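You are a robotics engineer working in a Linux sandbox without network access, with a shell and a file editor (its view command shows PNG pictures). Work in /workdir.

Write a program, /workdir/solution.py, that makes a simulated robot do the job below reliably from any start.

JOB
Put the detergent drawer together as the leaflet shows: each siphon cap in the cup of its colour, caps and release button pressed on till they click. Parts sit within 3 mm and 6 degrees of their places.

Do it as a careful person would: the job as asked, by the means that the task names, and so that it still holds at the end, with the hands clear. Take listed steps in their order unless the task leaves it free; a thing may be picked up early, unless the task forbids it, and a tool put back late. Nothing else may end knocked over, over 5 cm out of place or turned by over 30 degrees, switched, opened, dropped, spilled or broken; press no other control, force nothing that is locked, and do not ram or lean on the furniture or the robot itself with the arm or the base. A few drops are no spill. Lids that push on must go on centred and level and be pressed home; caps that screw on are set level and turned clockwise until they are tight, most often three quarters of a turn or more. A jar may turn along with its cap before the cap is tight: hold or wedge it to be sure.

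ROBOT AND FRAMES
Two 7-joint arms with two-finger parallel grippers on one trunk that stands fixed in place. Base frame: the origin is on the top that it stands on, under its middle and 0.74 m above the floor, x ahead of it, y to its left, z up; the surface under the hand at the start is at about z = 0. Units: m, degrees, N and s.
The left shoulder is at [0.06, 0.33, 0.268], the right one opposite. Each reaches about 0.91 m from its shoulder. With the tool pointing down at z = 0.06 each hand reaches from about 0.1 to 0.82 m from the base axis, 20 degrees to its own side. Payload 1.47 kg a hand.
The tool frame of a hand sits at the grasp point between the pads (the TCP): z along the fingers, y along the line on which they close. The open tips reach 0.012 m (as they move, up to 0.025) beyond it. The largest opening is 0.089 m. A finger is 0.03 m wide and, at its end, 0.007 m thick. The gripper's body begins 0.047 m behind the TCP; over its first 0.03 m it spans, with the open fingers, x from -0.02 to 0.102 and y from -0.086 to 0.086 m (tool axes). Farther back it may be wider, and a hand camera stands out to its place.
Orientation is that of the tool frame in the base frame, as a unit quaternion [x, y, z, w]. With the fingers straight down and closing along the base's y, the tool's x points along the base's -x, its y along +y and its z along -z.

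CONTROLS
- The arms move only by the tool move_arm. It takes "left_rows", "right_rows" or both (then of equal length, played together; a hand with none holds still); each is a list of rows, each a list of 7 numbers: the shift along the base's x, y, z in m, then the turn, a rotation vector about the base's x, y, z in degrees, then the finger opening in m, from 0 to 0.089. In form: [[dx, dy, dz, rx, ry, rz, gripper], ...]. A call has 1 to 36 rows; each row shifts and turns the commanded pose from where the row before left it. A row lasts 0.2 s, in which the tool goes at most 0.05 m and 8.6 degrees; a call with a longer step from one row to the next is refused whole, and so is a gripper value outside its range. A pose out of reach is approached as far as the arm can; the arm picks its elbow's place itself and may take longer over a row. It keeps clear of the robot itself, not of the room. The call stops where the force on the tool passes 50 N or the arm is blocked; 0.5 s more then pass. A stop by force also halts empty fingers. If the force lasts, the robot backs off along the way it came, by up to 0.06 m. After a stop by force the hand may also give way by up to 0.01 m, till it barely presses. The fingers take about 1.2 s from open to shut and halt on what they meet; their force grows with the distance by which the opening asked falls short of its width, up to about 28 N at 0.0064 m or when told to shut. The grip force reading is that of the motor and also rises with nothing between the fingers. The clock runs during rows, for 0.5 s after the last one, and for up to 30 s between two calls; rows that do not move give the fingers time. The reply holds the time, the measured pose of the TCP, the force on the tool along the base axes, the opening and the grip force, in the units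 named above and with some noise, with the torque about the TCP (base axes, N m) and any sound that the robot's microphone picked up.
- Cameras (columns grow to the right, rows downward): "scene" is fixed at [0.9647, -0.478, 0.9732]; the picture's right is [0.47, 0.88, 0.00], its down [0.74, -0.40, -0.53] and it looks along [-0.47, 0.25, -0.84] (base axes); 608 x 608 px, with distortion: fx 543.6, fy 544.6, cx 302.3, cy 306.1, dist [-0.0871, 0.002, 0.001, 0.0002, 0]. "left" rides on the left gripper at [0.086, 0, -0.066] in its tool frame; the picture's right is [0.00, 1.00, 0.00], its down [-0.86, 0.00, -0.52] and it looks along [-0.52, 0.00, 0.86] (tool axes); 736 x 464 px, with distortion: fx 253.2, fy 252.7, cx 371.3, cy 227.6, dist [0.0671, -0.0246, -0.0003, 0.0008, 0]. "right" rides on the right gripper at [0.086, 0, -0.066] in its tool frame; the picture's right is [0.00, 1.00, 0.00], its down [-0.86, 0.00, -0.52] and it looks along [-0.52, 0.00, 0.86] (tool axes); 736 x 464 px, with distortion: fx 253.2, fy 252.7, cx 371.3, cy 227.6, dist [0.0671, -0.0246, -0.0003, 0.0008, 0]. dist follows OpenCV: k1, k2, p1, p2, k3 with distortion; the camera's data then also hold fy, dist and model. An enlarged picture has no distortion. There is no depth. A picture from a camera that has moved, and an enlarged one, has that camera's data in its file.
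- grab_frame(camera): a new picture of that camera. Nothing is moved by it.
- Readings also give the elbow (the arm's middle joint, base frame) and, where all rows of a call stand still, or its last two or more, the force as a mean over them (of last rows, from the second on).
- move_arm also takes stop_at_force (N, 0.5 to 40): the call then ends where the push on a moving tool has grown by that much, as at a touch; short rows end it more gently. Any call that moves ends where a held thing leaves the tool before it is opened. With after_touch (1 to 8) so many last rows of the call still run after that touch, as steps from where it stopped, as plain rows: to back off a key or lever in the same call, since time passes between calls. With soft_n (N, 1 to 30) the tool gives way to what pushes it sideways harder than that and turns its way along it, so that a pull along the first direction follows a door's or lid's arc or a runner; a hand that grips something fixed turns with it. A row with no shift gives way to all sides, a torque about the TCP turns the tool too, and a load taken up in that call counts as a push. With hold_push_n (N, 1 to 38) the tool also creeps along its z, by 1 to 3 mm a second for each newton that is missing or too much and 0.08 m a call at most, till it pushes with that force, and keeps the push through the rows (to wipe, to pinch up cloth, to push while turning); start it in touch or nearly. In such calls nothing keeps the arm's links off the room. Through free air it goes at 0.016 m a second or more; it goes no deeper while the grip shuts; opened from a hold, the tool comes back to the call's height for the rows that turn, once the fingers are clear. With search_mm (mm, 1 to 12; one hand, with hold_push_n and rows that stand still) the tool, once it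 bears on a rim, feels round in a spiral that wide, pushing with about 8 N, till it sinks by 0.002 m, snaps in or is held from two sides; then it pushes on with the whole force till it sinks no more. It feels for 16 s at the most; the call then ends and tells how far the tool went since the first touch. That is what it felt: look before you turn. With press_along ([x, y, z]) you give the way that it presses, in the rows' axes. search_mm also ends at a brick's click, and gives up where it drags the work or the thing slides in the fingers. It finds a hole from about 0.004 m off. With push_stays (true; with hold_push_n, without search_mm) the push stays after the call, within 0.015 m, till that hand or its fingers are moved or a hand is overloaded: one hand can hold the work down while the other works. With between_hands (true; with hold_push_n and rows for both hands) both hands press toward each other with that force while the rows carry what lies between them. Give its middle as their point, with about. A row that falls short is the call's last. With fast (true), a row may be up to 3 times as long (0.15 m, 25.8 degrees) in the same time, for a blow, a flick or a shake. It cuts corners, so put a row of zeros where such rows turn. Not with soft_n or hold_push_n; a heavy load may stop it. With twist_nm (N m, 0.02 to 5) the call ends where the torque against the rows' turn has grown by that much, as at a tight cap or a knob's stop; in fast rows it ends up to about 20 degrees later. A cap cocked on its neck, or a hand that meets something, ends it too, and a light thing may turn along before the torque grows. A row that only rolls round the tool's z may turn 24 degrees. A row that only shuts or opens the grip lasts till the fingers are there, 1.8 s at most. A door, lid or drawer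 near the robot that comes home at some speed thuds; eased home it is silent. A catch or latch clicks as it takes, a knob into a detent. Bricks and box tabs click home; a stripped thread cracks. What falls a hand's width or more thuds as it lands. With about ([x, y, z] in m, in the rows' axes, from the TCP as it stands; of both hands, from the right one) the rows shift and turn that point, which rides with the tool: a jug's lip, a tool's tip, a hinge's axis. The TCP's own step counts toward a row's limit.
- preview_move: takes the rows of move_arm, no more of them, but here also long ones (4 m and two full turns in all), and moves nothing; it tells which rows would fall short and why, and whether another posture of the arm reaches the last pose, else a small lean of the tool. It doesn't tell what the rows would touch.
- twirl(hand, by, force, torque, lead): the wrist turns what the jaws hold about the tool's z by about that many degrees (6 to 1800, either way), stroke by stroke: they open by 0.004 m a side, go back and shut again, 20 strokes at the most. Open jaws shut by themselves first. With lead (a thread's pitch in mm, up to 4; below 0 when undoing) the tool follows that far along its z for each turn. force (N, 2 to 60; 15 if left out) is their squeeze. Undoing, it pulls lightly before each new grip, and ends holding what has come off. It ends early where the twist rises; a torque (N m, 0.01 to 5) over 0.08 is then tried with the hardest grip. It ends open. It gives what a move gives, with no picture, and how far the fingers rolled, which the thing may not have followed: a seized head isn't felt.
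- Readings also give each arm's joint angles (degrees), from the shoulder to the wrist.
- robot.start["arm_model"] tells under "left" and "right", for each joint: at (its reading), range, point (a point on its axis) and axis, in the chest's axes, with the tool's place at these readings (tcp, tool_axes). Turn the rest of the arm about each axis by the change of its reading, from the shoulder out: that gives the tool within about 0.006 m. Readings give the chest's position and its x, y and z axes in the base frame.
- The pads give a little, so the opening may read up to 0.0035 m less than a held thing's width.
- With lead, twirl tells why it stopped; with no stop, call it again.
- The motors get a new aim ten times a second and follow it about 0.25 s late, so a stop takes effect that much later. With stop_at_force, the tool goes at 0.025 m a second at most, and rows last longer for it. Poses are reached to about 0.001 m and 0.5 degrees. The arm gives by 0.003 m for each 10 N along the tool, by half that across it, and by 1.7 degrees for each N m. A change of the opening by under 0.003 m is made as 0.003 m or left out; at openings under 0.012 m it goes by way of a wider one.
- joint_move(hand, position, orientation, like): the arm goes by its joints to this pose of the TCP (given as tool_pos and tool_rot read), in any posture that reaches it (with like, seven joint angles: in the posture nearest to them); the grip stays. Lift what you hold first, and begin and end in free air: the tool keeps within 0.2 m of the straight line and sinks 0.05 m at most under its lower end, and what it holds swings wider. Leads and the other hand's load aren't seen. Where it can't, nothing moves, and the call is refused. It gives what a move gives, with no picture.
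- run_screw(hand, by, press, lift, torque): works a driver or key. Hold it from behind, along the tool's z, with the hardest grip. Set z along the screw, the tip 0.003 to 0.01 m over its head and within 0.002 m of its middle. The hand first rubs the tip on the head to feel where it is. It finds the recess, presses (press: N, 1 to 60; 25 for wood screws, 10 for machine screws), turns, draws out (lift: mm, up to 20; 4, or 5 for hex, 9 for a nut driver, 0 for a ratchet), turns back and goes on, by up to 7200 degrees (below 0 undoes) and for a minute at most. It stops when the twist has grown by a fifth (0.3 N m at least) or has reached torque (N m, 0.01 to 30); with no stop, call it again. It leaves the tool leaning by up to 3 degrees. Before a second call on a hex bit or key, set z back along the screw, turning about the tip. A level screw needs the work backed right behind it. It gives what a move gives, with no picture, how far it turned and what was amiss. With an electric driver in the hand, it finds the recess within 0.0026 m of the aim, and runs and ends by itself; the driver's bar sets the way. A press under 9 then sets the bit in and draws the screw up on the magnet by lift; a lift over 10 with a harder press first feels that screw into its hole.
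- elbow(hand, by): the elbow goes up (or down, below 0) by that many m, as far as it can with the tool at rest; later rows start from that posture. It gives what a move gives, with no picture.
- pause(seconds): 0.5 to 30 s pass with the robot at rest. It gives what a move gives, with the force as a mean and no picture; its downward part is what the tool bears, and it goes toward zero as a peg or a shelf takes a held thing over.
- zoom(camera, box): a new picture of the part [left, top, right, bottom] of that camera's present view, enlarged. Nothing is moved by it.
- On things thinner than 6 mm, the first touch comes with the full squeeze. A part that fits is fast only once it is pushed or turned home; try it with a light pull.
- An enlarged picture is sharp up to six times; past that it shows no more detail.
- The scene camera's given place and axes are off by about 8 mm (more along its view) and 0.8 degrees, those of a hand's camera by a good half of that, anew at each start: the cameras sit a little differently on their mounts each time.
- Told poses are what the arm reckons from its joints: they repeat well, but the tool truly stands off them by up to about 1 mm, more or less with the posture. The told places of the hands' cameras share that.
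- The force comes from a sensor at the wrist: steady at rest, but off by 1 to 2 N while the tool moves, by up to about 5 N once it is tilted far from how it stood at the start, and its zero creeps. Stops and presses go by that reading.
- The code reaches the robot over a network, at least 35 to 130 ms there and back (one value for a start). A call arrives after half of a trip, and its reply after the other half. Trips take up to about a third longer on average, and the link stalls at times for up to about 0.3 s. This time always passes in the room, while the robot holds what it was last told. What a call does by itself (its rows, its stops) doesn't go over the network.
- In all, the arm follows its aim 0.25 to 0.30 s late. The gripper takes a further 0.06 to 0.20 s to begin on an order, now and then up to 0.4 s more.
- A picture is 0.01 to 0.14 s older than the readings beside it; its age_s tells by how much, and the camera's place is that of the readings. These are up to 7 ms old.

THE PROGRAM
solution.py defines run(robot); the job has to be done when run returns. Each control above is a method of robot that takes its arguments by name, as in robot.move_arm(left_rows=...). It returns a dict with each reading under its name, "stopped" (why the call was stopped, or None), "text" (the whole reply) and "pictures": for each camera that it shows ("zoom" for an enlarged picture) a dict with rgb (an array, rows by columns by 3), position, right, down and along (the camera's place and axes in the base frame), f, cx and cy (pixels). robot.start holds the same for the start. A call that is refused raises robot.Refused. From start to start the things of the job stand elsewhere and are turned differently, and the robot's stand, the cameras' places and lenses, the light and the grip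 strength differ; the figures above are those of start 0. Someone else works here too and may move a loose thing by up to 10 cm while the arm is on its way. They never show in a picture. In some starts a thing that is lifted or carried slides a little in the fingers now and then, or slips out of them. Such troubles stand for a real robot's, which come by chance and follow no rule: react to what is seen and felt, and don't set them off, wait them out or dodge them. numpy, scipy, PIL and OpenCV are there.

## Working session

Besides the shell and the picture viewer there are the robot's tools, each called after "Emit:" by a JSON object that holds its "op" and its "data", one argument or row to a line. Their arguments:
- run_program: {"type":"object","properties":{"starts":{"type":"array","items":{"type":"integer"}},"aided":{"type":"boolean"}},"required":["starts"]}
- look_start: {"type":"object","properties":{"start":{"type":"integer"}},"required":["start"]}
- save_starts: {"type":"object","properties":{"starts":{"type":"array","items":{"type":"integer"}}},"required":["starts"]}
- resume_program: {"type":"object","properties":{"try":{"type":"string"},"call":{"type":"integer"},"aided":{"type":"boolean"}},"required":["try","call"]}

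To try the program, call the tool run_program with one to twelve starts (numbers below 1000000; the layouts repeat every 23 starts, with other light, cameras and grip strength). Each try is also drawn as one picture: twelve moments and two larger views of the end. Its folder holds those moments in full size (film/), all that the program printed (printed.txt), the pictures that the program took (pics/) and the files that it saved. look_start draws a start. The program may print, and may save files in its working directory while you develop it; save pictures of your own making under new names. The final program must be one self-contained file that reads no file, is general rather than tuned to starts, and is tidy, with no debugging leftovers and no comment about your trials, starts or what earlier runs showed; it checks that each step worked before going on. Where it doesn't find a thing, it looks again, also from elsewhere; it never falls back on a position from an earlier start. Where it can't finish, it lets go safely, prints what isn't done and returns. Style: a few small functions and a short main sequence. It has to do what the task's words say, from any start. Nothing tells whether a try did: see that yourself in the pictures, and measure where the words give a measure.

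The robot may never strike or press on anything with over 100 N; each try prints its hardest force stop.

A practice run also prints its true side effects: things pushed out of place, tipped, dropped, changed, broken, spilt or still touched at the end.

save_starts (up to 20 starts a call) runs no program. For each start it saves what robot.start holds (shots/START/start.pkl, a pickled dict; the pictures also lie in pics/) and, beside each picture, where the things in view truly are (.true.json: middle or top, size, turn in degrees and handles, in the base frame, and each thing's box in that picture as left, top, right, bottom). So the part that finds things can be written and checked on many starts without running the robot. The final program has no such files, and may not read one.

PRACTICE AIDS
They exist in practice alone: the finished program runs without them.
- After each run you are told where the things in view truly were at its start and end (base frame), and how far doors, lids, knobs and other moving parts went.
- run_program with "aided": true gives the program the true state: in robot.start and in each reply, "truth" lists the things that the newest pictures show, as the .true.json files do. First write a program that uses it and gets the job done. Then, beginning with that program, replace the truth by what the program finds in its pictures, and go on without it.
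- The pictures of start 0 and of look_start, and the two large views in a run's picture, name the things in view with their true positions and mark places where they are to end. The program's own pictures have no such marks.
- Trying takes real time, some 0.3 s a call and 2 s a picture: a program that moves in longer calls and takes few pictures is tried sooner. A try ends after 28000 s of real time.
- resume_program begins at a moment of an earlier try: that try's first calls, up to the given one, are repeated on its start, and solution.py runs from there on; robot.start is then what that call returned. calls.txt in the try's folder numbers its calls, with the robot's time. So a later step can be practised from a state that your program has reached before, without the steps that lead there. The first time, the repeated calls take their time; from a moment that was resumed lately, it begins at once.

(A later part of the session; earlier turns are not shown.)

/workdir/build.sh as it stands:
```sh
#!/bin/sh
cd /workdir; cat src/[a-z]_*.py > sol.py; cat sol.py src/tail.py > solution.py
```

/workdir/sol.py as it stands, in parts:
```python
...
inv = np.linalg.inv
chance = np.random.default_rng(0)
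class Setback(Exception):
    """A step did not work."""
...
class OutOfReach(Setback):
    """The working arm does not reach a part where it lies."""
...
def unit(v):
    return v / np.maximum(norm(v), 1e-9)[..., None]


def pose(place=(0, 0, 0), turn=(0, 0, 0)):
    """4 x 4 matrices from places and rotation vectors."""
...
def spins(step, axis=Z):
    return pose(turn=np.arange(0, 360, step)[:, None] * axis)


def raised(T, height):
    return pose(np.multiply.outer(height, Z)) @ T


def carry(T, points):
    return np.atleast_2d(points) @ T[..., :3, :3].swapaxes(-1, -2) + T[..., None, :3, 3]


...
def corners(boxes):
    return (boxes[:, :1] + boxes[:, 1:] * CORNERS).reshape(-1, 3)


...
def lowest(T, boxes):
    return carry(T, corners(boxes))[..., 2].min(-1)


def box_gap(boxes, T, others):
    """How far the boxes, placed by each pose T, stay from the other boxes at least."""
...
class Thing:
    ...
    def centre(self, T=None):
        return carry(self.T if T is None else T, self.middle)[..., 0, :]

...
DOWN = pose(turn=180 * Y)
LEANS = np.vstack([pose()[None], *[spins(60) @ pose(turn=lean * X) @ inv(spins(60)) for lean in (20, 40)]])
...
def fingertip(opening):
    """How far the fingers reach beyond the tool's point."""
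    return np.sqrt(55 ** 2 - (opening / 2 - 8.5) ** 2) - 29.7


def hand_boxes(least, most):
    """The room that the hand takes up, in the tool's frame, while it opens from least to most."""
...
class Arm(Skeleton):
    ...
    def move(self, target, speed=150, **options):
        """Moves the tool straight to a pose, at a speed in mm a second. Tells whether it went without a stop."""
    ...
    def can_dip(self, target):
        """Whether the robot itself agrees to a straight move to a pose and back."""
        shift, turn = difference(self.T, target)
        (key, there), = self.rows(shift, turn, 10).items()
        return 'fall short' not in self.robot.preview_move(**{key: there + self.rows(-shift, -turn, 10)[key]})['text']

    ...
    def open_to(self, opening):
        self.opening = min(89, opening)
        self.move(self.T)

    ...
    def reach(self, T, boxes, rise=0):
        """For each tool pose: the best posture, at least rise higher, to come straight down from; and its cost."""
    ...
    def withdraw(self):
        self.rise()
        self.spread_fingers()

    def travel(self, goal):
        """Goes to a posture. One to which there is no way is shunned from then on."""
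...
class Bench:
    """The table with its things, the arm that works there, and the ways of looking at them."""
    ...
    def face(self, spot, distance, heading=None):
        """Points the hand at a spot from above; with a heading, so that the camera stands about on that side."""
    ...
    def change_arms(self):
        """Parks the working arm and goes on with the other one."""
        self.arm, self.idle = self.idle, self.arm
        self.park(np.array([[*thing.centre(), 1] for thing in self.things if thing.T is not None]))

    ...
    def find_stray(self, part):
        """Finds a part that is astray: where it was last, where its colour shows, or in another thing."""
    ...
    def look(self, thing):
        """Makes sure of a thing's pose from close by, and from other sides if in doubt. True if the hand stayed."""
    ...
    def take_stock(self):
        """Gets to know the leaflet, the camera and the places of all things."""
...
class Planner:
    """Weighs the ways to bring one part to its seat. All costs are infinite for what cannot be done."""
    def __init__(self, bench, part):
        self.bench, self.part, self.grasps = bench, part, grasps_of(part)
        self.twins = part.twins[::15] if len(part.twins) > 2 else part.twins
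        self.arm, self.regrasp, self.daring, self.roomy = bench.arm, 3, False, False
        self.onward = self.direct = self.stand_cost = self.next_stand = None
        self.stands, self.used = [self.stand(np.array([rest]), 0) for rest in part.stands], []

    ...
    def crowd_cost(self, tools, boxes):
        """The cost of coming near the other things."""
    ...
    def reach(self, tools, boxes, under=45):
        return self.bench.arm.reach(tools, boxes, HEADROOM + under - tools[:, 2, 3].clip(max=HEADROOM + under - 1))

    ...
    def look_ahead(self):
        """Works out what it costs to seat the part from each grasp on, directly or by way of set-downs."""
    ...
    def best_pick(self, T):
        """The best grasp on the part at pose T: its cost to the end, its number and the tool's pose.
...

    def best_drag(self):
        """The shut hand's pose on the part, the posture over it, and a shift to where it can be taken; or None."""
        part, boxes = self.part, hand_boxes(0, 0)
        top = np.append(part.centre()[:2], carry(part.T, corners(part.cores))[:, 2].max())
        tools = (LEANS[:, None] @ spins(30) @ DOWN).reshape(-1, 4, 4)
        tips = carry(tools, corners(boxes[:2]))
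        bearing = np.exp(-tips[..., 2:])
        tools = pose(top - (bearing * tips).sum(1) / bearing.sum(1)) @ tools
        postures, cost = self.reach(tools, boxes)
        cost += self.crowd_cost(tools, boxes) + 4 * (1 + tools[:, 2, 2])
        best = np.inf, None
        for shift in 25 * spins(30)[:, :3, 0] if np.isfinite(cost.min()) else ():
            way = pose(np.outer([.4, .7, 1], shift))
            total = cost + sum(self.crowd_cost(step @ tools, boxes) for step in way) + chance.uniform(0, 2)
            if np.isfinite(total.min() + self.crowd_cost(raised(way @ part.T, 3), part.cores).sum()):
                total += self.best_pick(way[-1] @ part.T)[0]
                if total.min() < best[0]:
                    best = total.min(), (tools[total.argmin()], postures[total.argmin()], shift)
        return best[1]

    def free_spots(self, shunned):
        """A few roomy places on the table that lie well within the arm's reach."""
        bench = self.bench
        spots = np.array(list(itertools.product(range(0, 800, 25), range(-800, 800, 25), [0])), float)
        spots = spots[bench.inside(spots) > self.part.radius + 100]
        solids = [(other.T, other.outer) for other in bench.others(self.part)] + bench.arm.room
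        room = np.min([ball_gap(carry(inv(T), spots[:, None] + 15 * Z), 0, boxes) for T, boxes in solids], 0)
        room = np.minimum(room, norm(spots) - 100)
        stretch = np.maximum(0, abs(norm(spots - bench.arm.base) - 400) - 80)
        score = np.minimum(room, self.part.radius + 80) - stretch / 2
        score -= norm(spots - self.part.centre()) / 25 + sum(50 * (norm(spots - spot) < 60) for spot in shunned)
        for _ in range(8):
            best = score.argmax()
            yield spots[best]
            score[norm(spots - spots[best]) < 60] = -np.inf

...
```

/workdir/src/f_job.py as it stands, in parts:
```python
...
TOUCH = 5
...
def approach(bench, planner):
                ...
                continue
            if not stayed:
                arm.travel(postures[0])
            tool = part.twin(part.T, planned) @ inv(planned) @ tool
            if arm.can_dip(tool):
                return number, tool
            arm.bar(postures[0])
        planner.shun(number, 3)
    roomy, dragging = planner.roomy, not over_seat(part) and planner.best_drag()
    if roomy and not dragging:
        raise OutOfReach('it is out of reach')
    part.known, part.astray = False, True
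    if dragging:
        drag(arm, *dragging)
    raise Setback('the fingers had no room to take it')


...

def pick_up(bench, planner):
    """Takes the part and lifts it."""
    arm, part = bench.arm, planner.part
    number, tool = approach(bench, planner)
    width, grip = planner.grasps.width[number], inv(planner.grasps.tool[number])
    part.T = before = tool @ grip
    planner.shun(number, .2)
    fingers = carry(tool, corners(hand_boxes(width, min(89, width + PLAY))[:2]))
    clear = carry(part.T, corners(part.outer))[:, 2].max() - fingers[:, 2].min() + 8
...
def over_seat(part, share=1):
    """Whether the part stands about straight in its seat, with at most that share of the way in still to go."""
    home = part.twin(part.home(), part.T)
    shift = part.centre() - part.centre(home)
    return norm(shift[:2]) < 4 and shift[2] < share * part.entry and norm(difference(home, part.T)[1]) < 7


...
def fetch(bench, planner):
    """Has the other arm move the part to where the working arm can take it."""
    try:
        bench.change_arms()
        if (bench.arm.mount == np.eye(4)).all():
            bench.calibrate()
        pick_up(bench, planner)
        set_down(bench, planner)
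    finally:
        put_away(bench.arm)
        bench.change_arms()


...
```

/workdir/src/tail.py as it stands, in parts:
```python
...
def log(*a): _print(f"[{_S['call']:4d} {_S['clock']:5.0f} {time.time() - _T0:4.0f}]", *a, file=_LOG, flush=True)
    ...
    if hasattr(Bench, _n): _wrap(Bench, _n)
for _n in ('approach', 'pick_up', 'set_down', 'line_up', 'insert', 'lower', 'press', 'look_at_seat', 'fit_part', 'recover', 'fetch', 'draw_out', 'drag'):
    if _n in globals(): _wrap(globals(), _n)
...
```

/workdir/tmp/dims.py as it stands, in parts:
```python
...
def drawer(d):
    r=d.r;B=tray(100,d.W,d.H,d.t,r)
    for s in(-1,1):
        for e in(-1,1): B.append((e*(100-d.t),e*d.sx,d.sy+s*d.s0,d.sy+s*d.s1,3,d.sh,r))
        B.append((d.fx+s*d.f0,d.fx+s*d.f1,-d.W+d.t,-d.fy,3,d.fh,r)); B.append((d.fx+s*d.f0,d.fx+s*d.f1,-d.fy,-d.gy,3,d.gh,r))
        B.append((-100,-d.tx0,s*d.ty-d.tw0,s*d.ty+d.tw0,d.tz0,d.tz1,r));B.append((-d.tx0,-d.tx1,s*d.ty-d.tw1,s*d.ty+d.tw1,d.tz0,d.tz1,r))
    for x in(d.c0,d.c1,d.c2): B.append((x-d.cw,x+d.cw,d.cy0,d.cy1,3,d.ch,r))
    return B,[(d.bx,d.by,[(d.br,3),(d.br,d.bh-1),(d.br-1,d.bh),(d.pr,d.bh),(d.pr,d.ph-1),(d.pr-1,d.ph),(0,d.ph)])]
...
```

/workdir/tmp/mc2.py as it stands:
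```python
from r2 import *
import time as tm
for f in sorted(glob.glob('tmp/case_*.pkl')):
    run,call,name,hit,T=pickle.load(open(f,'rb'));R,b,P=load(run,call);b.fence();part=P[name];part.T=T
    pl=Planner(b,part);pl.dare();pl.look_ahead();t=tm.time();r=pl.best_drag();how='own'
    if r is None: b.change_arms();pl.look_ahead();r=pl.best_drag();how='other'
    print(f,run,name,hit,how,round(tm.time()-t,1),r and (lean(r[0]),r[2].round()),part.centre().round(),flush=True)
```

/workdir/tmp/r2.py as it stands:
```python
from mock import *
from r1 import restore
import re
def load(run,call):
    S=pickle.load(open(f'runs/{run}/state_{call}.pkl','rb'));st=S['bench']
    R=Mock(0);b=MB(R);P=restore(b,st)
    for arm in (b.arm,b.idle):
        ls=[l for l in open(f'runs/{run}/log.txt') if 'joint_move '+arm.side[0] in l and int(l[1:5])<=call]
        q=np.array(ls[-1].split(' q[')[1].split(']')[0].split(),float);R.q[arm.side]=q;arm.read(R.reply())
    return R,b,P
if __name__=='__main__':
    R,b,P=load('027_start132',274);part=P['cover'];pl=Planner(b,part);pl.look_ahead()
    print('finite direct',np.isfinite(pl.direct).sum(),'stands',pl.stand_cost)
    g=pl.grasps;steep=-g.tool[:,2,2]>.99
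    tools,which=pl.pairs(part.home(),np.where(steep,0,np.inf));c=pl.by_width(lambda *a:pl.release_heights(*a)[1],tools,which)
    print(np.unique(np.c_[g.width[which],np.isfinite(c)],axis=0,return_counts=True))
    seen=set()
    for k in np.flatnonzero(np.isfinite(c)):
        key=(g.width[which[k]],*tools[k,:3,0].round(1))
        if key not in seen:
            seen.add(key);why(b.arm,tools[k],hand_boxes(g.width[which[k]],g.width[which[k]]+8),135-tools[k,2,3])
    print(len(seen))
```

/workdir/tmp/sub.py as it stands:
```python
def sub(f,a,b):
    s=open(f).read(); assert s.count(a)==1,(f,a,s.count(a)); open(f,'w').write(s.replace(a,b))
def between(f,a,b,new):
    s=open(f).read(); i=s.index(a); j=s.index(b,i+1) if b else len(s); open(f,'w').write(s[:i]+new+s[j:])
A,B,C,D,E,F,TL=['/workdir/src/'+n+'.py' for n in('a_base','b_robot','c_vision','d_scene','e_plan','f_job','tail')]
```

```bash
cd /workdir && for r in 246 231; do W=190 tmp/lg 038_start$r | grep "TEST\|MOVED\|PICKCOST\|PLAN\|hold_push\|saf\|Error\|PRINT"; done
```

```text
[39 61 160] TEST shift [17.7 17.7 0.]
[42 71 181] mv l n18 d[0.3 -0.1 -85.9] r[-0. -0.1 -0.] o0.0 saf=5 -> p [292.8 244.2 47.5] F [-0.2 0.1 -0.4] w0.0 g20.2 
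[43 73 185] mv l n7 d[0.1 -0.1 -11.1] r[-0. 0.3 0.1] o0.0 saf=2 -> p [293.3 243.8 39.9] F [-0.4 -0.4 0.6] w0.0 g21.1 stopped in row 7 (left hand): force by as much as was asked; the commande
[44 76 193] mv l n9 d[17.7 17.7 0.] o0.0 hold_push_n=3 press_along=[0, 0, -1] -> p [311.8 262.1 41.7] F [-1.5 -0.4 5.5] w0.0 g19.9 
[52 87 233] MOVED blue cap [4.7 -2.3 -0.5] gap 40.2 axis [0.38, 0.93, 0.0]
[52 87 233] TEST shift [17.6 17.7 -0.]
[55 104 269] mv l n18 d[0.5 -0. -85.9] r[-0.2 -0.2 0.3] o0.0 saf=5 -> p [298.2 241.2 47.9] F [0. -0.1 0.2] w0.0 g22.2 
[56 106 275] mv l n8 d[-0.3 0.4 -11.9] r[0.2 0.2 -0.4] o0.0 saf=2 -> p [298.2 240.9 40.1] F [0.2 0.2 0.8] w0.0 g21.1 stopped in row 8 (left hand): force by as much as was asked; the commande
[57 109 281] mv l n9 d[17.6 17.7 0.] o0.0 hold_push_n=3 press_along=[0, 0, -1] -> p [316.6 260.2 40.3] F [-0.7 0.7 4.4] w0.0 g21.6 
[65 123 322] MOVED blue cap [0.5 0.6 -0.] gap 39.3 axis [0.4, 0.92, 0.01]
[65 123 322] TEST shift [17.7 17.7 -0.]
[68 141 350] mv l n18 d[0.4 0.5 -85.8] r[0.2 0.3 0.3] o0.0 saf=5 -> p [298.3 242.3 48.5] F [-0.3 -0.1 0.5] w0.0 g20.1 
[69 143 354] mv l n8 d[-0.2 -0. -12.3] r[-0.2 -0.3 -0.3] o0.0 saf=2 -> p [298.1 242.2 40.1] F [-0.1 0.1 1.1] w0.0 g21.2 stopped in row 7 (left hand): force by as much as was asked; the comma
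[70 145 361] mv l n9 d[17.7 17.7 0.] o0.0 hold_push_n=3 press_along=[0, 0, -1] -> p [316.1 259.9 40.4] F [-0.1 -0.4 0.5] w0.0 g20.2 
[78 158 398] MOVED blue cap [0.1 0.8 0.2] gap 39.0 axis [0.41, 0.91, 0.0]
[78 158 398] TEST shift [17.6 17.7 -0.]
[81 177 433] mv l n18 d[0.4 0.4 -86.5] r[-0.4 0. 0.5] o0.0 saf=5 -> p [298.3 243.2 48.5] F [0.1 0. 0.1] w0.0 g19.6 
[82 179 438] mv l n8 d[-0. -0.2 -12.1] r[0.1 -0. -0.5] o0.0 saf=2 -> p [298.6 242.6 40.] F [-0.2 0. 0.9] w0.0 g21.1 stopped in row 8 (left hand): force by as much as was asked; the commanded
[83 181 445] mv l n9 d[17.6 17.7 0.] o0.0 hold_push_n=3 press_along=[0, 0, -1] -> p [316.3 260.8 40.9] F [-0.1 0.2 0.1] w0.0 g19.6 
[91 195 486] MOVED blue cap [2.2 1.3 0.4] gap 36.1 axis [0.42, 0.91, 0.01]
[91 195 486] TEST shift [17.7 17.7 -0.]
[94 212 515] mv l n18 d[-0.1 0. -85.4] r[0.2 -0.1 0.] o0.0 saf=5 -> p [300.2 244.6 49.6] F [0.2 0. 0.6] w0.0 g21.8 
[95 215 520] mv l n9 d[0.1 0. -13.2] r[-0.3 -0. -0.2] o0.0 saf=2 -> p [300.6 244.6 40.2] F [-0.3 -0.3 0.6] w0.0 g20.5 stopped in row 9 (left hand): force by as much as was asked; the command
[96 217 526] mv l n9 d[17.7 17.7 0.] o0.0 hold_push_n=3 press_along=[0, 0, -1] -> p [318.5 262.5 40.1] F [-0.5 -0.1 0.8] w0.0 g21.4 
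[104 229 564] MOVED blue cap [1.9 0.9 -0.4] gap 33.0 axis [0.42, 0.91, 0.01]
[104 229 564] TEST shift [17.7 17.7 -0.]
[107 248 599] mv l n18 d[-0.4 0.3 -86.8] r[-0.2 0.1 0.4] o0.0 saf=5 -> p [302.6 245.5 48.2] F [0.1 0.3 0.3] w0.0 g22.2 
[108 250 605] mv l n8 d[-0.1 0. -11.9] r[0.1 -0. -0.4] o0.0 saf=2 -> p [302.5 245.3 40.1] F [-0.1 -0.1 0.5] w0.0 g20.7 stopped in row 7 (left hand): force by as much as was asked; the comman
[109 252 612] mv l n9 d[17.7 17.7 0.] o0.0 hold_push_n=3 press_along=[0, 0, -1] -> p [320.4 263.4 41.1] F [-0.3 0.1 0.] w0.0 g21.8 
[117 266 658] MOVED blue cap [1.3 1.1 0.1] gap 32.7 axis [0.45, 0.89, 0.0]
[117 266 658] PICKCOST 24.198844938405813
[117 266 662] PLAN (np.float64(20.0), array([-21.7, -12.5, 0.]))
[120 288 700] mv l n17 d[-0.6 0. -84.6] r[-0.1 0.2 -0.1] o0.0 saf=5 -> p [297.8 247.5 49.2] F [0.8 -0.4 0.5] w0.0 g22.2 
[121 289 703] mv l n8 d[0.1 0.1 -11.6] r[0.3 -0.2 -0.1] o0.0 saf=2 -> p [298.1 247.6 43.6] F [0.1 -0.6 1.5] w0.0 g21.7 stopped in row 6 (left hand): force by as much as was asked; the comman
[122 292 709] mv l n9 d[-21.7 -12.5 0.] o0.0 hold_push_n=3 press_along=[0, 0, -1] -> p [276.1 234.6 42.4] F [1.3 0.2 3.7] w0.0 g21.5 
[130 307 751] MOVED blue cap [-4.7 -3.2 -0.1] gap 39.1 axis [0.54, 0.84, 0.0]
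[130 307 751] PICKCOST 24.297527702900176
[132 321 778] TEST shift [-17.7 -17.7 0.]
[135 330 795] mv l n18 d[0.2 -0.1 -86.1] r[-0. -0.1 0.1] o0.0 saf=5 -> p [510.4 427.8 48.] F [0.1 0. 0.3] w0.0 g21.7 
[136 332 799] mv l n7 d[-0.3 -0.1 -11.] r[0. 0.1 -0.] o0.0 saf=2 -> p [510.8 427.7 42.4] F [0. 0. 0.7] w0.0 g21.9 stopped in row 6 (left hand): force by as much as was asked; the commanded p
[137 335 804] mv l n9 d[-17.7 -17.7 0.] o0.0 hold_push_n=3 press_along=[0, 0, -1] -> p [491.7 409.7 42.4] F [0.1 -0.1 0.] w0.0 g22.1 
[145 347 844] MOVED button [-4. 3.4 0.2] gap 76.4 axis [0.23, -0.97, -0.01]
[145 347 844] TEST shift [-17.7 -17.7 0.]
[148 364 877] mv l n17 d[0.2 0.2 -85.] r[0.1 -0.1 -0.] o0.0 saf=5 -> p [506.1 431.3 49.] F [0.1 0. 0.] w0.0 g22.1 
[149 366 881] mv l n8 d[-0.3 -0.2 -12.2] r[0.2 0.2 -0.] o0.0 saf=2 -> p [506.2 431.6 42.1] F [0.1 0.2 0.5] w0.0 g21.2 stopped in row 7 (left hand): force by as much as was asked; the command
[150 368 888] mv l n9 d[-17.7 -17.7 0.] o0.0 hold_push_n=3 press_along=[0, 0, -1] -> p [487.5 412.9 42.7] F [0. 0.1 -0.2] w0.0 g21.9 
[158 383 933] MOVED button [-4.5 4.2 -0.4] gap 74.0 axis [0.41, -0.91, -0.01]
[158 383 933] TEST shift [-17.7 -17.7 0.]
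[161 400 968] mv l n18 d[0.4 0.1 -85.8] r[-0. -0.1 -0.] o0.0 saf=5 -> p [501.7 435.1 48.2] F [0.2 0.1 0.2] w0.0 g21.2 
[162 402 973] mv l n8 d[-0.1 -0.3 -11.5] r[0.2 0.2 -0.1] o0.0 saf=2 -> p [501.7 435.3 42.1] F [0.2 -0.4 0.1] w0.0 g21.3 stopped in row 7 (left hand): force by as much as was asked; the comma
[163 405 979] mv l n9 d[-17.7 -17.7 0.] o0.0 hold_push_n=3 press_along=[0, 0, -1] -> p [483.2 416.3 42.8] F [0.3 -0.2 0.] w0.0 g21.2 
[171 417 1021] MOVED button [-7.3 3.8 0.2] gap 71.3 axis [0.48, -0.88, -0.02]
[171 417 1021] TEST shift [-17.7 -17.7 0.]
[174 438 1068] mv l n18 d[-0.5 -0.2 -85.4] r[-0.1 0. 0.2] o0.0 saf=5 -> p [494.3 438.9 49.6] F [0.1 0.3 -0.1] w0.0 g21.8 
[175 440 1073] mv l n8 d[0. 0.2 -12.6] r[-0. 0. 0.1] o0.0 saf=2 -> p [494.5 438.9 41.9] F [0.1 0.3 0.4] w0.0 g22.0 stopped in row 7 (left hand): force by as much as was asked; the commanded 
[176 443 1080] mv l n9 d[-17.7 -17.7 0.] o0.0 hold_push_n=3 press_along=[0, 0, -1] -> p [475.9 420.5 42.3] F [0.2 0.1 -0.4] w0.0 g22.3 
[184 458 1134] MOVED button [-6.1 0.6 0.3] gap 69.3 axis [0.6, -0.8, -0.01]
[184 458 1134] TEST shift [-17.6 -17.7 0.]
[187 481 1168] mv l n18 d[0.4 0.3 -85.1] r[0.1 -0. 0.] o0.0 saf=5 -> p [487.7 439.4 49.4] F [0.1 0. -0.4] w0.0 g21.7 
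[188 483 1172] mv l n8 d[0.5 0.2 -12.3] r[-0.3 -0.1 -0.2] o0.0 saf=2 -> p [488.5 439.5 42.1] F [0.1 0.4 -0.2] w0.0 g21.5 stopped in row 7 (left hand): force by as much as was asked; the comm
[189 485 1178] mv l n9 d[-17.6 -17.7 0.] o0.0 hold_push_n=3 press_along=[0, 0, -1] -> p [470.6 421.2 42.5] F [0.1 0.7 -0.1] w0.0 g21.3 
[197 498 1217] MOVED button [-4.3 0.7 -0.4] gap 65.3 axis [0.65, -0.76, -0.01]
[197 498 1217] TEST shift [-17.7 -17.7 -0.]
[200 519 1250] mv l n18 d[0. -0.3 -85.6] r[0. 0.1 0.1] o0.0 saf=5 -> p [484.2 439.8 47.6] F [0.2 0.1 -0.4] w0.0 g16.6 
[201 520 1254] mv l n7 d[-0.1 0.3 -10.9] r[0.3 0. -0.1] o0.0 saf=2 -> p [484. 440.2 42.1] F [0.2 0.2 0.4] w0.0 g17.1 stopped in row 6 (left hand): force by as much as was asked; the commande
[202 523 1261] mv l n9 d[-17.7 -17.7 0.] o0.0 hold_push_n=3 press_along=[0, 0, -1] -> p [465.7 422.1 42.1] F [0.3 0.1 -0.3] w0.0 g16.9 
[210 538 1325] MOVED button [-4.9 -0.6 0.1] gap 60.4 axis [0.71, -0.7, -0.01]
[210 538 1326] PICKCOST 21.919180930933
[210 538 1330] PLAN (np.float64(0.0), array([-21.7, 12.5, 0.]))
[213 564 1368] mv l n17 d[0.4 0.1 -83.9] r[-0.2 -0.1 0.2] o0.0 saf=5 -> p [476.9 436.7 50.5] F [0.3 0.2 0.1] w0.0 g22.2 
[214 566 1372] mv l n8 d[0.1 0.8 -12.7] r[0. 0.3 -0.3] o0.0 saf=2 -> p [477.3 438.3 41.9] F [0.2 0.3 0.5] w0.0 g21.5 stopped in row 7 (left hand): force by as much as was asked; the commande
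[215 568 1376] mv l n9 d[-21.7 12.5 0.] o0.0 hold_push_n=3 press_along=[0, 0, -1] -> p [455.3 450.6 41.6] F [0.2 0. 0.4] w0.0 g22.5 
[223 585 1426] MOVED button [-11.1 0.2 -0.2] gap 54.2 axis [0.68, -0.73, 0.0]
[223 585 1427] PICKCOST 22.449151111639637
[43 72 183] TEST shift [17.8 17.6 0.]
[46 81 201] mv l n18 d[0.3 0. -86.3] r[0.2 0.2 0.2] o0.0 saf=5 -> p [293.3 216. 51.7] F [0.3 0. 0.1] w0.0 g22.7 
[47 83 207] mv l n8 d[0.1 0. -11.9] r[0.1 -0.1 -0.3] o0.0 saf=2 -> p [293.6 216. 40.2] F [-0.4 0.3 0.6] w0.0 g22.7 
[48 86 215] mv l n9 d[17.8 17.6 0.] o0.0 hold_push_n=3 press_along=[0, 0, -1] -> p [311.6 234.1 40.] F [0. 0.3 0.1] w0.0 g22.7 
[56 97 256] MOVED blue cap [3.5 4.7 -0.1] gap 37.3 axis [-0.86, -0.51, -0.0]
[56 97 256] TEST shift [17.7 17.6 0.]
[59 115 286] mv l n18 d[0.3 0.6 -86.8] r[-0. -0. 0.1] o0.0 saf=5 -> p [290.8 225.6 52.4] F [-0.4 0.1 0.] w0.0 g21.7 
[60 117 290] mv l n8 d[0.3 -0.5 -11.9] r[-0.2 -0.2 0.1] o0.0 saf=2 -> p [291.2 224.3 40.9] F [0.1 0.8 0.1] w0.0 g22.6 
[61 120 296] mv l n9 d[17.7 17.6 0.] o0.0 hold_push_n=3 press_along=[0, 0, -1] -> p [309.5 242.2 38.7] F [0.2 0.4 0.1] w0.0 g21.4 
[69 134 341] MOVED blue cap [2.1 3.5 -0.3] gap 34.6 axis [-0.88, -0.47, 0.0]
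[69 134 341] TEST shift [17.8 17.6 0.]
[72 152 370] mv l n18 d[0.1 0.2 -86.5] r[0.1 -0.1 0.2] o0.0 saf=5 -> p [298.4 226.5 52.6] F [-0.2 0.4 0.1] w0.0 g21.8 
[73 154 374] mv l n8 d[0.1 0.3 -11.9] r[0. 0.1 -0.1] o0.0 saf=2 -> p [298.3 226.5 41.1] F [-0.1 0.9 -0.3] w0.0 g21.4 
[74 157 380] mv l n9 d[17.8 17.6 0.] o0.0 hold_push_n=3 press_along=[0, 0, -1] -> p [316.4 244.8 40.5] F [0.1 0.6 0.1] w0.0 g21.8 
[82 169 419] MOVED blue cap [5.5 9. 0.5] gap 22.3 axis [-0.9, -0.43, 0.01]
[82 169 419] TEST shift [12.9 12.9 0.]
[85 187 451] mv l n18 d[0.5 0.6 -86.5] r[-0.2 0.1 0.2] o0.0 saf=5 -> p [298.6 237.2 52.1] F [-0.6 0.3 0.2] w0.0 g22.9 
[86 189 456] mv l n8 d[0.2 0.5 -11.3] o0.0 saf=2 -> p [298.4 238. 41.1] F [0.2 0.5 0.2] w0.0 g22.8 
[87 191 461] mv l n7 d[12.9 12.9 0.] o0.0 hold_push_n=3 press_along=[0, 0, -1] -> p [312.1 250.8 40.2] F [-1.3 1.2 4.] w0.0 g23.1 
[95 205 505] MOVED blue cap [1.7 2.7 -0.2] gap 21.8 axis [-0.91, -0.43, 0.0]
[95 205 505] TEST shift [12.6 12.5 -0.]
[98 223 537] mv l n18 d[0.1 0.2 -86.] r[0.2 -0.1 0.1] o0.0 saf=5 -> p [305.8 239.2 52.6] F [0. 0.3 0.] w0.0 g23.2 
[99 225 541] mv l n8 d[-0. -0.5 -12.] r[-0.4 -0.1 -0.2] o0.0 saf=2 -> p [305.5 238.1 40.3] F [0.1 0.6 -0.1] w0.0 g23.0 
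[100 227 545] mv l n6 d[12.6 12.5 0.] o0.0 hold_push_n=3 press_along=[0, 0, -1] -> p [318.8 250.5 40.] F [-1.2 1.5 4.2] w0.0 g22.9 
[108 239 586] MOVED blue cap [1. 3.1 0.] gap 19.2 axis [-0.91, -0.42, 0.0]
[108 239 586] TEST shift [10.8 10.7 0.]
[111 257 617] mv l n18 d[-0.5 0.6 -86.6] r[-0.1 0. 0.1] o0.0 saf=5 -> p [301.3 243.2 52.3] F [-0.2 0.2 -0.3] w0.0 g23.3 
[112 259 623] mv l n8 d[0.2 0. -11.8] r[0.1 -0. -0.] o0.0 saf=2 -> p [301.6 242.9 40.5] F [-0.1 0.5 -0.2] w0.0 g22.7 
[113 261 628] mv l n6 d[10.8 10.7 0.] o0.0 hold_push_n=3 press_along=[0, 0, -1] -> p [312.1 254.1 39.9] F [-2.3 0.7 3.6] w0.0 g22.8 
[121 275 676] MOVED blue cap [2.6 2.4 0.3] gap 15.5 axis [-0.91, -0.42, 0.0]
[121 275 677] PICKCOST 20.270335055328925
[121 275 679] PLAN (np.float64(20.0), array([-0., -25., 0.]))
[124 296 714] mv l n17 d[0.2 -0.1 -84.6] r[0. -0. 0.1] o0.0 saf=5 -> p [305.9 242.9 54.6] F [-0.6 0.2 0.2] w0.0 g22.6 
[125 299 719] mv l n8 d[-0. -0.1 -11.8] o0.0 saf=2 -> p [305.9 242.8 43.6] F [-0.6 0. 0.2] w0.0 g23.2 stopped in row 8 (left hand): force by as much as was asked; the commanded pose now lies
[126 301 724] mv l n9 d[0. -25. 0.] o0.0 hold_push_n=3 press_along=[0, 0, -1] -> p [305.9 217.2 40.4] F [-0.6 0.1 -0.2] w0.0 g22.7 
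[134 316 765] MOVED blue cap [-2. -9.1 -0.1] gap 23.4 axis [-0.9, -0.43, 0.0]
[134 316 765] PICKCOST 17.138829389906366
[136 329 790] TEST shift [-17.6 17.8 0.]
[139 338 807] mv l n18 d[-0.3 -0.4 -85.2] r[0. -0.1 0.] o0.0 saf=5 -> p [441.3 228.6 54.4] F [0. 0.5 0.5] w0.0 g22.6 
[140 340 811] mv l n8 d[-0.3 -0. -12.5] r[0.2 -0.2 0.] o0.0 saf=2 -> p [441. 228.6 41.9] F [-0.2 0.5 -0.3] w0.0 g22.7 
[141 341 817] mv l n9 d[-17.6 17.8 0.] o0.0 hold_push_n=3 press_along=[0, 0, -1] -> p [434.9 235.7 41.9] F [-0.7 1.3 3.1] w0.0 g22.6 stops so far: 1, the hardest at 50 N / stopped in row 6 (
[149 354 859] MOVED button [-1. 3.2 -0.7] gap 39.6 axis [0.98, 0.21, 0.0]
[149 354 859] TEST shift [-17.6 17.8 0.]
[152 372 890] mv l n18 d[0.4 -0. -85.9] r[-0. -0. 0.2] o0.0 saf=5 -> p [439.5 237.5 52.4] F [-0.4 0.7 -0.2] w0.0 g22.5 stops so far: 1, the hardest at 50 N
[153 374 894] mv l n8 d[0.2 -0.2 -11.4] r[0. -0.1 0.1] o0.0 saf=2 -> p [439.8 237.4 41.7] F [-0.3 0.5 -0.2] w0.0 g22.7 stops so far: 1, the hardest at 50 N
[154 376 900] mv l n9 d[-17.6 17.8 0.] o0.0 hold_push_n=3 press_along=[0, 0, -1] -> p [421.4 255.7 43.] F [-0.3 0.7 -0.2] w0.0 g23.4 stops so far: 1, the hardest at 50 N
[162 391 945] MOVED button [-11.9 -12. 0.5] gap 40.0 axis [0.99, 0.17, -0.0]
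[162 391 945] TEST shift [-17.6 17.8 0.]
[165 408 979] mv l n18 d[-0.1 -0.3 -85.1] r[-0.1 -0. 0.3] o0.0 saf=5 -> p [427.8 219.4 54.9] F [-0.3 0.4 -0.4] w0.0 g22.8 stops so far: 1, the hardest at 50 N
[166 411 985] mv l n9 d[0.1 -0.1 -13.1] r[-0.1 -0. -0.4] o0.0 saf=2 -> p [428. 219.5 41.9] F [-0.5 0.7 0.3] w0.0 g22.2 stops so far: 1, the hardest at 50 N / stopped in row 9 (left hand): fo
[167 413 990] mv l n9 d[-17.6 17.8 0.] o0.0 hold_push_n=3 press_along=[0, 0, -1] -> p [411.4 237.4 45.2] F [-0.1 0.4 7.4] w0.0 g22.9 stops so far: 1, the hardest at 50 N
[175 427 1035] MOVED button [-2.4 -7.5 -0.3] gap 43.8 axis [0.99, 0.16, 0.0]
[175 427 1035] TEST shift [-17.6 17.8 0.]
[178 450 1086] mv l n18 d[0.2 0.1 -86.1] r[0.2 0.2 0.] o0.0 saf=5 -> p [425.7 217.2 56.3] F [-0.1 0.3 0.5] w0.0 g21.8 stops so far: 1, the hardest at 50 N / stopped in row 18 (left hand): fo
[186 464 1139] MOVED button [0.1 -0. -0.] gap 43.8 axis [0.99, 0.16, -0.0]
[186 464 1139] TEST shift [-17.6 17.8 0.]
[189 487 1173] mv l n18 d[-0.4 -0.3 -85.2] r[-0.2 -0.2 -0.1] o0.0 saf=5 -> p [425.3 212.7 56.2] F [-0.4 1.1 -0.1] w0.0 g22.5 stops so far: 1, the hardest at 50 N / stopped in row 18 (left ha
[197 500 1213] MOVED button [0.1 -0. -0.1] gap 43.9 axis [0.99, 0.16, 0.01]
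[197 500 1213] TEST shift [-17.6 17.8 0.]
[200 522 1248] mv l n18 d[-0.2 0.2 -85.3] r[-0.1 -0.1 -0.1] o0.0 saf=5 -> p [425.9 217.4 56.1] F [-0.3 0.8 0.3] w0.0 g22.4 stops so far: 1, the hardest at 50 N / stopped in row 18 (left hand
[208 537 1312] MOVED button [-0.1 0.2 0.2] gap 43.7 axis [0.99, 0.17, -0.0]
[208 537 1312] PICKCOST 30.01870814149576
[208 537 1316] PLAN (np.float64(20.0), array([21.7, 12.5, 0.]))
[211 564 1358] mv l n17 d[-0.1 0.1 -84.3] r[0.1 0. -0.] o0.0 saf=5 -> p [434.8 217.8 54.1] F [-0.2 0.2 -0.4] w0.0 g22.3 stops so far: 1, the hardest at 50 N
[212 566 1362] mv l n8 d[-0.3 0.2 -11.2] r[-0. -0.1 -0.] o0.0 saf=2 -> p [434.6 217.6 43.8] F [-0.2 0.5 0.1] w0.0 g22.4 stops so far: 1, the hardest at 50 N
[213 568 1367] mv l n9 d[21.7 12.5 0.] o0.0 hold_push_n=3 press_along=[0, 0, -1] -> p [456.2 230.5 39.6] F [0. 0.1 0.] w0.0 g22.1 stops so far: 1, the hardest at 50 N
[221 582 1409] MOVED button [0.9 3.2 0.2] gap 42.9 axis [1.0, -0.03, 0.0]
[221 582 1409] PICKCOST 30.080985801736965
```

```bash
cd /workdir && cat > tmp/e.py <<'EOF'
from sub import *
between(E,"    def best_drag(self):","    def free_spots(self, shunned):",'''    def beside(self, spin):
        """Poses of the shut hand, at many leans, from which a push along the x axis of spin meets the part."""
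        part, boxes = self.part, hand_boxes(0, 0)
        hands = (LEANS[:, None] @ spins(90) @ DOWN).reshape(-1, 4, 4)
        tips = carry(hands, corners(boxes[:2]))
        hands = pose(-np.c_[tips[:, tips[0, :, 2] < tips[0, :, 2].mean(), :2].mean(1), tips[..., 2].min(1)]) @ hands
        foot = pose([*part.centre()[:2], lowest(part.T, part.cores) + 2.5]) @ spin
        tools = foot @ pose(-np.arange(part.radius + 45, 0, -2)[:, None] * X)[:, None] @ hands
        free = box_gap(boxes, (inv(part.T) @ tools).reshape(-1, 4, 4), part.boxes).reshape(len(tools), -1) > 1
        return tools[(free.cumprod(0).sum(0) - 1).clip(0), np.arange(len(hands))]

    def best_push(self):
        """The shut hand's pose beside the part, the posture over it, and a push toward more room; or None."""
        part, boxes, best = self.part, hand_boxes(0, 0), (np.inf, None)
        for spin in spins(30):
            tools, way = self.beside(spin), pose(np.outer([0, 10, 20, 30], spin[:3, 0]))
            cost = sum(self.crowd_cost(step @ tools, boxes) for step in way) + 4 * (1 + tools[:, 2, 2])
            cost += self.crowd_cost(raised(way[1:] @ part.T, 3), part.cores).sum() + chance.uniform(0, 3)
            if np.isfinite(cost.min()):
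                postures, reach_cost = self.reach(tools, boxes)
                cost += reach_cost + self.reach(way[-1] @ tools, boxes)[1]
            if cost.min() < best[0]:
                k, total = cost.argmin(), cost.min() + min(self.best_pick(way[-1] @ part.T)[0], 40)
                best = min(best, (total, (tools[k], postures[k], way[-1])), key=lambda entry: entry[0])
        return best[1]

''')
sub(E,"self.arm, self.regrasp, self.daring, self.roomy = bench.arm, 3, False, False","self.arm, self.regrasp, self.daring, self.roomy, self.fetched = bench.arm, 3, False, False, False")
between(F,"    roomy, dragging = planner.roomy","def pick_up(bench, planner):",'''    roomy = planner.roomy
    pushing = (planner.fetched or not roomy) and not over_seat(part) and planner.best_push()
    if roomy and not pushing:
        raise OutOfReach('it is out of reach')
    part.known, part.astray = False, True
    if pushing:
        push(arm, *pushing)
    raise Setback('the fingers had no room to take it')


def push(arm, tool, posture, shift):
    """Pushes a part out of a corner with the shut fingertips."""
    arm.open_to(0)
    arm.travel(posture)
    if arm.can_dip(tool) and arm.move(tool, 25, stop_at_force=TOUCH):
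        arm.move(shift @ tool, 15, stop_at_force=4)
    arm.withdraw()


''')
sub(F,'''    try:
        bench.change_arms()
''','''    planner.fetched = True
    try:
        bench.change_arms()
''')
sub(TL,"'draw_out', 'drag')","'draw_out', 'push')")
EOF
python3 tmp/e.py; ./build.sh; sed -i 's/best_drag/best_push/g; s/r\[2\].round()/r[2][:3,3].round(),(r[0][:3,3]-part.centre()).round(),round(lowest(r[0],hand_boxes(0,0)),1)/' tmp/mc2.py; python3 tmp/mc2.py; sed -n 1,60p src/f_job.py
```

```text
tmp/case_1_21.pkl 031_start221 button leaflet own 40.8 (40, array([ 26., -15.,   0.]), array([-31.,  -0.,  25.]), np.float64(5.2)) [ 486. -183.    9.]
tmp/case_1_24.pkl 031_start213 blue cap base own 5.5 (40, array([ -0., -30.,   0.]), array([16., 42., 20.]), np.float64(4.9)) [132. 328.   8.]
tmp/case_1_26.pkl 032_start241 button base own 16.0 (40, array([ -0., -30.,   0.]), array([16., 31., 20.]), np.float64(5.2)) [ 133. -348.    9.]
tmp/case_1_3.pkl 031_start218 button drawer other 1.0 None [ 243. -324.    9.]
tmp/case_1_34.pkl 030_start201 button drawer other 1.2 None [ 221. -373.    9.]
tmp/case_1_41.pkl 030_start207 green cap base own 5.9 (40, array([ -0., -30.,   0.]), array([16., 42., 20.]), np.float64(4.9)) [ 132. -324.    8.]
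tmp/case_1_44.pkl 032_start238 button drawer own 1.9 (40, array([-15.,  26.,   0.]), array([ 30., -21.,  20.]), np.float64(5.2)) [ 261. -394.    9.]
tmp/case_1_46.pkl 032_start232 blue cap base own 16.7 (40, array([ -0., -30.,   0.]), array([16., 42., 20.]), np.float64(4.9)) [ 135. -340.    8.]
tmp/case_1_56.pkl 030_start204 button base other 5.5 None [ 134. -355.    9.]
tmp/case_2_27.pkl 030_start204 button drawer other 2.4 None [ 186. -356.    9.]
tmp/case_2_45.pkl 031_start212 button base own 22.7 (40, array([ -0., -30.,   0.]), array([16., 33., 20.]), np.float64(5.2)) [ 139. -331.    9.]
tmp/case_2_46.pkl 030_start205 button base other 4.4 None [ 133. -320.    9.]
tmp/case_2_47.pkl 031_start222 green cap mast other 4.8 None [56. 47.  8.]
tmp/case_2_54.pkl 031_start220 blue cap drawer own 2.1 (40, array([15., 26.,  0.]), array([-34., -26.,  20.]), np.float64(4.9)) [ 373. -156.    8.]
tmp/case_2_55.pkl 031_start215 button leaflet own 57.0 (20, array([30.,  0.,  0.]), array([-31.,  -8.,  25.]), np.float64(5.2)) [ 454. -182.    9.]
tmp/case_2_56.pkl 030_start209 blue cap base own 15.4 (40, array([ -0., -30.,   0.]), array([16., 42., 20.]), np.float64(4.9)) [ 136. -327.    8.]
tmp/case_2_57.pkl 031_start214 green cap leaflet own 23.4 (40, array([-15., -26.,   0.]), array([15., 42., 27.]), np.float64(4.9)) [449. 150.   8.]


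# ---------------------------------------------------------------- handling

TOUCH = 5
IN_PLACE = 2.5


def approach(bench, planner):
    """Brings the hand over the part and makes sure of its pose. Returns the grasp's number and the tool's pose."""
    arm, part = bench.arm, planner.part
    for _ in range(6):
        planner.look_ahead()
        cost, number, tool = planner.best_pick(part.T)
        if np.isinf(cost):
            if planner.daring:
                break
            planner.dare()
            continue
        width, planned = planner.grasps.width[number], part.T
        postures, cost = planner.reach(tool[None], hand_boxes(width, min(89, width + PLAY)))
        if np.isfinite(cost[0]):
            if arm.clearance(postures, arm.boxes())[0] < 15:
                arm.open_to(width + PLAY)
            arm.travel(postures[0])
            stayed = bench.look(part)
            if part.apart(planned, part.T) > 4:
                continue
            if not stayed:
                arm.travel(postures[0])
            tool = part.twin(part.T, planned) @ inv(planned) @ tool
            if arm.can_dip(tool):
                return number, tool
            arm.bar(postures[0])
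        planner.shun(number, 3)
    roomy = planner.roomy
    pushing = (planner.fetched or not roomy) and not over_seat(part) and planner.best_push()
    if roomy and not pushing:
        raise OutOfReach('it is out of reach')
    part.known, part.astray = False, True
    if pushing:
        push(arm, *pushing)
    raise Setback('the fingers had no room to take it')


def push(arm, tool, posture, shift):
    """Pushes a part out of a corner with the shut fingertips."""
    arm.open_to(0)
    arm.travel(posture)
    if arm.can_dip(tool) and arm.move(tool, 25, stop_at_force=TOUCH):
        arm.move(shift @ tool, 15, stop_at_force=4)
    arm.withdraw()


def pick_up(bench, planner):
    """Takes the part and lifts it."""
    arm, part = bench.arm, planner.part
    number, tool = approach(bench, planner)
    width, grip = planner.grasps.width[number], inv(planner.grasps.tool[number])
    part.T = before = tool @ grip
```

```bash
cd /workdir && cat > tmp/e.py <<'EOF'
from sub import *
between(E,"    def beside(self, spin):","    def free_spots(self, shunned):",'''    def beside(self, spin):
        """Poses of the shut hand, at many leans, from which a push along the x axis of spin meets the part."""
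        part, boxes = self.part, hand_boxes(0, 0)
        hands = (LEANS[:, None] @ spins(90) @ DOWN).reshape(-1, 4, 4)
        tips = carry(hands, fingertip(0) * Z)[:, 0]
        hands = pose(-np.c_[tips[:, :2], lowest(hands, boxes)]) @ hands
        hands = (pose([-6 * Y, 0 * Y, 6 * Y])[:, None] @ hands).reshape(-1, 4, 4)
        foot = pose([*part.centre()[:2], lowest(part.T, part.cores) + 2.5]) @ spin
        tools = foot @ pose(-np.arange(part.radius + 45, 0, -2)[:, None] * X)[:, None] @ hands
        free = box_gap(boxes[:4], (inv(part.T) @ tools).reshape(-1, 4, 4), part.boxes).reshape(len(tools), -1) > 1
        return tools[(free.cumprod(0).sum(0) - 1).clip(0), np.arange(len(hands))]

    def best_push(self):
        """The shut hand's pose beside the part, the posture over it, and a push toward more room; or None."""
        part, boxes, pushes = self.part, hand_boxes(0, 0), []
        for spin in spins(15):
            tools, way = self.beside(spin), pose(np.outer([0, 10, 20, 30], spin[:3, 0]))
            cost = sum(self.crowd_cost(step @ tools, boxes) for step in way) + 4 * (1 + tools[:, 2, 2])
            cost += self.crowd_cost(raised(way[1:] @ part.T, 3), part.cores).sum() + chance.uniform(0, 3)
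            tools, cost = tools[np.isfinite(cost)], cost[np.isfinite(cost)]
            if len(cost):
                postures, reach_cost = self.reach(tools, boxes)
                cost += reach_cost + self.reach(way[-1] @ tools, boxes)[1]
                pushes.append((cost.min(), tools[cost.argmin()], postures[cost.argmin()], way[-1]))
        pushes = sorted((push for push in pushes if np.isfinite(push[0])), key=lambda push: push[0])[:5]
        totals = [cost + min(self.best_pick(shift @ part.T)[0], 40) for cost, *_, shift in pushes]
        return pushes[np.argmin(totals)][1:] if pushes else None

''')
EOF
python3 tmp/e.py; ./build.sh; python3 tmp/mc2.py
```

```text
tmp/case_1_21.pkl 031_start221 button leaflet own 70.3 (40, array([ 15., -26.,   0.]), array([-24.,  13.,  26.]), np.float64(5.2)) [ 486. -183.    9.]
tmp/case_1_24.pkl 031_start213 blue cap base own 19.6 (40, array([ -0., -30.,   0.]), array([22., 42., 20.]), np.float64(4.9)) [132. 328.   8.]
tmp/case_1_26.pkl 032_start241 button base own 31.1 (40, array([ 8., 29.,  0.]), array([ 13., -36.,  20.]), np.float64(5.2)) [ 133. -348.    9.]
tmp/case_1_3.pkl 031_start218 button drawer own 7.9 (40, array([ 15., -26.,   0.]), array([-24.,  13.,  26.]), np.float64(5.2)) [ 243. -324.    9.]
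tmp/case_1_34.pkl 030_start201 button drawer own 5.7 (20, array([ 8., 29.,  0.]), array([-18., -29.,  24.]), np.float64(5.2)) [ 221. -373.    9.]
tmp/case_1_41.pkl 030_start207 green cap base own 34.4 (40, array([  8., -29.,   0.]), array([11., 44., 20.]), np.float64(4.9)) [ 132. -324.    8.]
tmp/case_1_44.pkl 032_start238 button drawer own 4.7 (40, array([-15.,  26.,   0.]), array([ 36., -18.,  20.]), np.float64(5.2)) [ 261. -394.    9.]
tmp/case_1_46.pkl 032_start232 blue cap base own 24.9 (40, array([ -0., -30.,   0.]), array([22., 42., 20.]), np.float64(4.9)) [ 135. -340.    8.]
tmp/case_1_56.pkl 030_start204 button base own 18.3 (40, array([-21., -21.,   0.]), array([30., 11., 24.]), np.float64(5.2)) [ 134. -355.    9.]
tmp/case_2_27.pkl 030_start204 button drawer own 6.7 (40, array([-26., -15.,   0.]), array([22., 29., 26.]), np.float64(5.2)) [ 186. -356.    9.]
tmp/case_2_45.pkl 031_start212 button base own 36.2 (40, array([-15.,  26.,   0.]), array([ 35., -16.,  20.]), np.float64(5.2)) [ 139. -331.    9.]
tmp/case_2_46.pkl 030_start205 button base own 19.4 (40, array([  8., -29.,   0.]), array([ 7., 34., 20.]), np.float64(5.2)) [ 133. -320.    9.]
tmp/case_2_47.pkl 031_start222 green cap mast other 39.9 None [56. 47.  8.]
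tmp/case_2_54.pkl 031_start220 blue cap drawer own 3.6 (20, array([15., 26.,  0.]), array([-32., -27.,  22.]), np.float64(4.9)) [ 373. -156.    8.]
tmp/case_2_55.pkl 031_start215 button leaflet own 67.4 (20, array([ 15., -26.,   0.]), array([-29.,  30.,  25.]), np.float64(5.2)) [ 454. -182.    9.]
tmp/case_2_56.pkl 030_start209 blue cap base own 27.2 (40, array([  8., -29.,   0.]), array([11., 44., 20.]), np.float64(4.9)) [ 136. -327.    8.]
tmp/case_2_57.pkl 031_start214 green cap leaflet own 64.1 (40, array([-21., -21.,   0.]), array([18., 38., 27.]), np.float64(4.9)) [449. 150.   8.]
```

```bash
cd /workdir && cat > tmp/resume.py <<'EOF'
def _resume(robot):
    b = Bench(robot); _S['drawer'] = b.drawer
    b.take_stock(); arm = b.arm; P = {t.name: t for t in b.things}
    def gap(part): return box_gap(part.cores, (inv(b.drawer.T) @ part.T)[None], b.drawer.outer)[0] - 2.5
    def again(part, shift):
        before = part.centre(); part.T = shift @ part.T; part.known, part.astray = False, True; b.find_stray(part)
        log('MOVED', part.name, part.centre() - before, 'gap', round(gap(part), 1), 'axis', (inv(b.drawer.T) @ part.T)[:3, 2].round(2).tolist())
    for name in ('blue cap', 'button'):
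        part = P[name]; pl = Planner(b, part); pl.look_ahead(); b.face(part.centre(), 120); b.look(part)
        for k in range(3):
            g = gap(part)
            if g < 1.5: break
            local = carry(inv(b.drawer.T), part.centre())[0]; way = unit(b.drawer.T[:3, :3] @ (np.clip(local, [-60, -60, 0], [60, 60, 99]) - local) * [1, 1, 0])
            spin = pose(turn=(np.degrees(np.arctan2(way[1], way[0])) + (25 if k == 0 else 0)) * Z); shift = pose(spin[:3, 0] * min(70, g + 2))
            tools = pl.beside(spin); boxes = hand_boxes(0, 0); q, c = pl.reach(tools, boxes)
            c += pl.crowd_cost(tools, boxes) + pl.crowd_cost(shift @ tools, boxes) + 4 * (1 + tools[:, 2, 2]) + 3 * abs(tools[:, :3, 0] @ spin[:3, 0]) + abs((tools[:, :3, 3] - part.centre()) @ spin[:3, 1]) / 5
            if np.isinf(c.min()): break
            log('TEST shift', shift[:3, 3]); push(arm, tools[c.argmin()], q[c.argmin()], shift); again(part, shift)
        for k in range(2):
            log('PICKCOST', pl.best_pick(part.T)[0])
            plan = pl.best_push(); log('PLAN', plan and (np.degrees(np.arccos(-plan[0][2, 2])).round(), plan[2][:3, 3]))
            if plan: push(arm, *plan); again(part, plan[2])
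        log('PICKCOST', pl.best_pick(part.T)[0])
EOF
```

```text
(no output)
```

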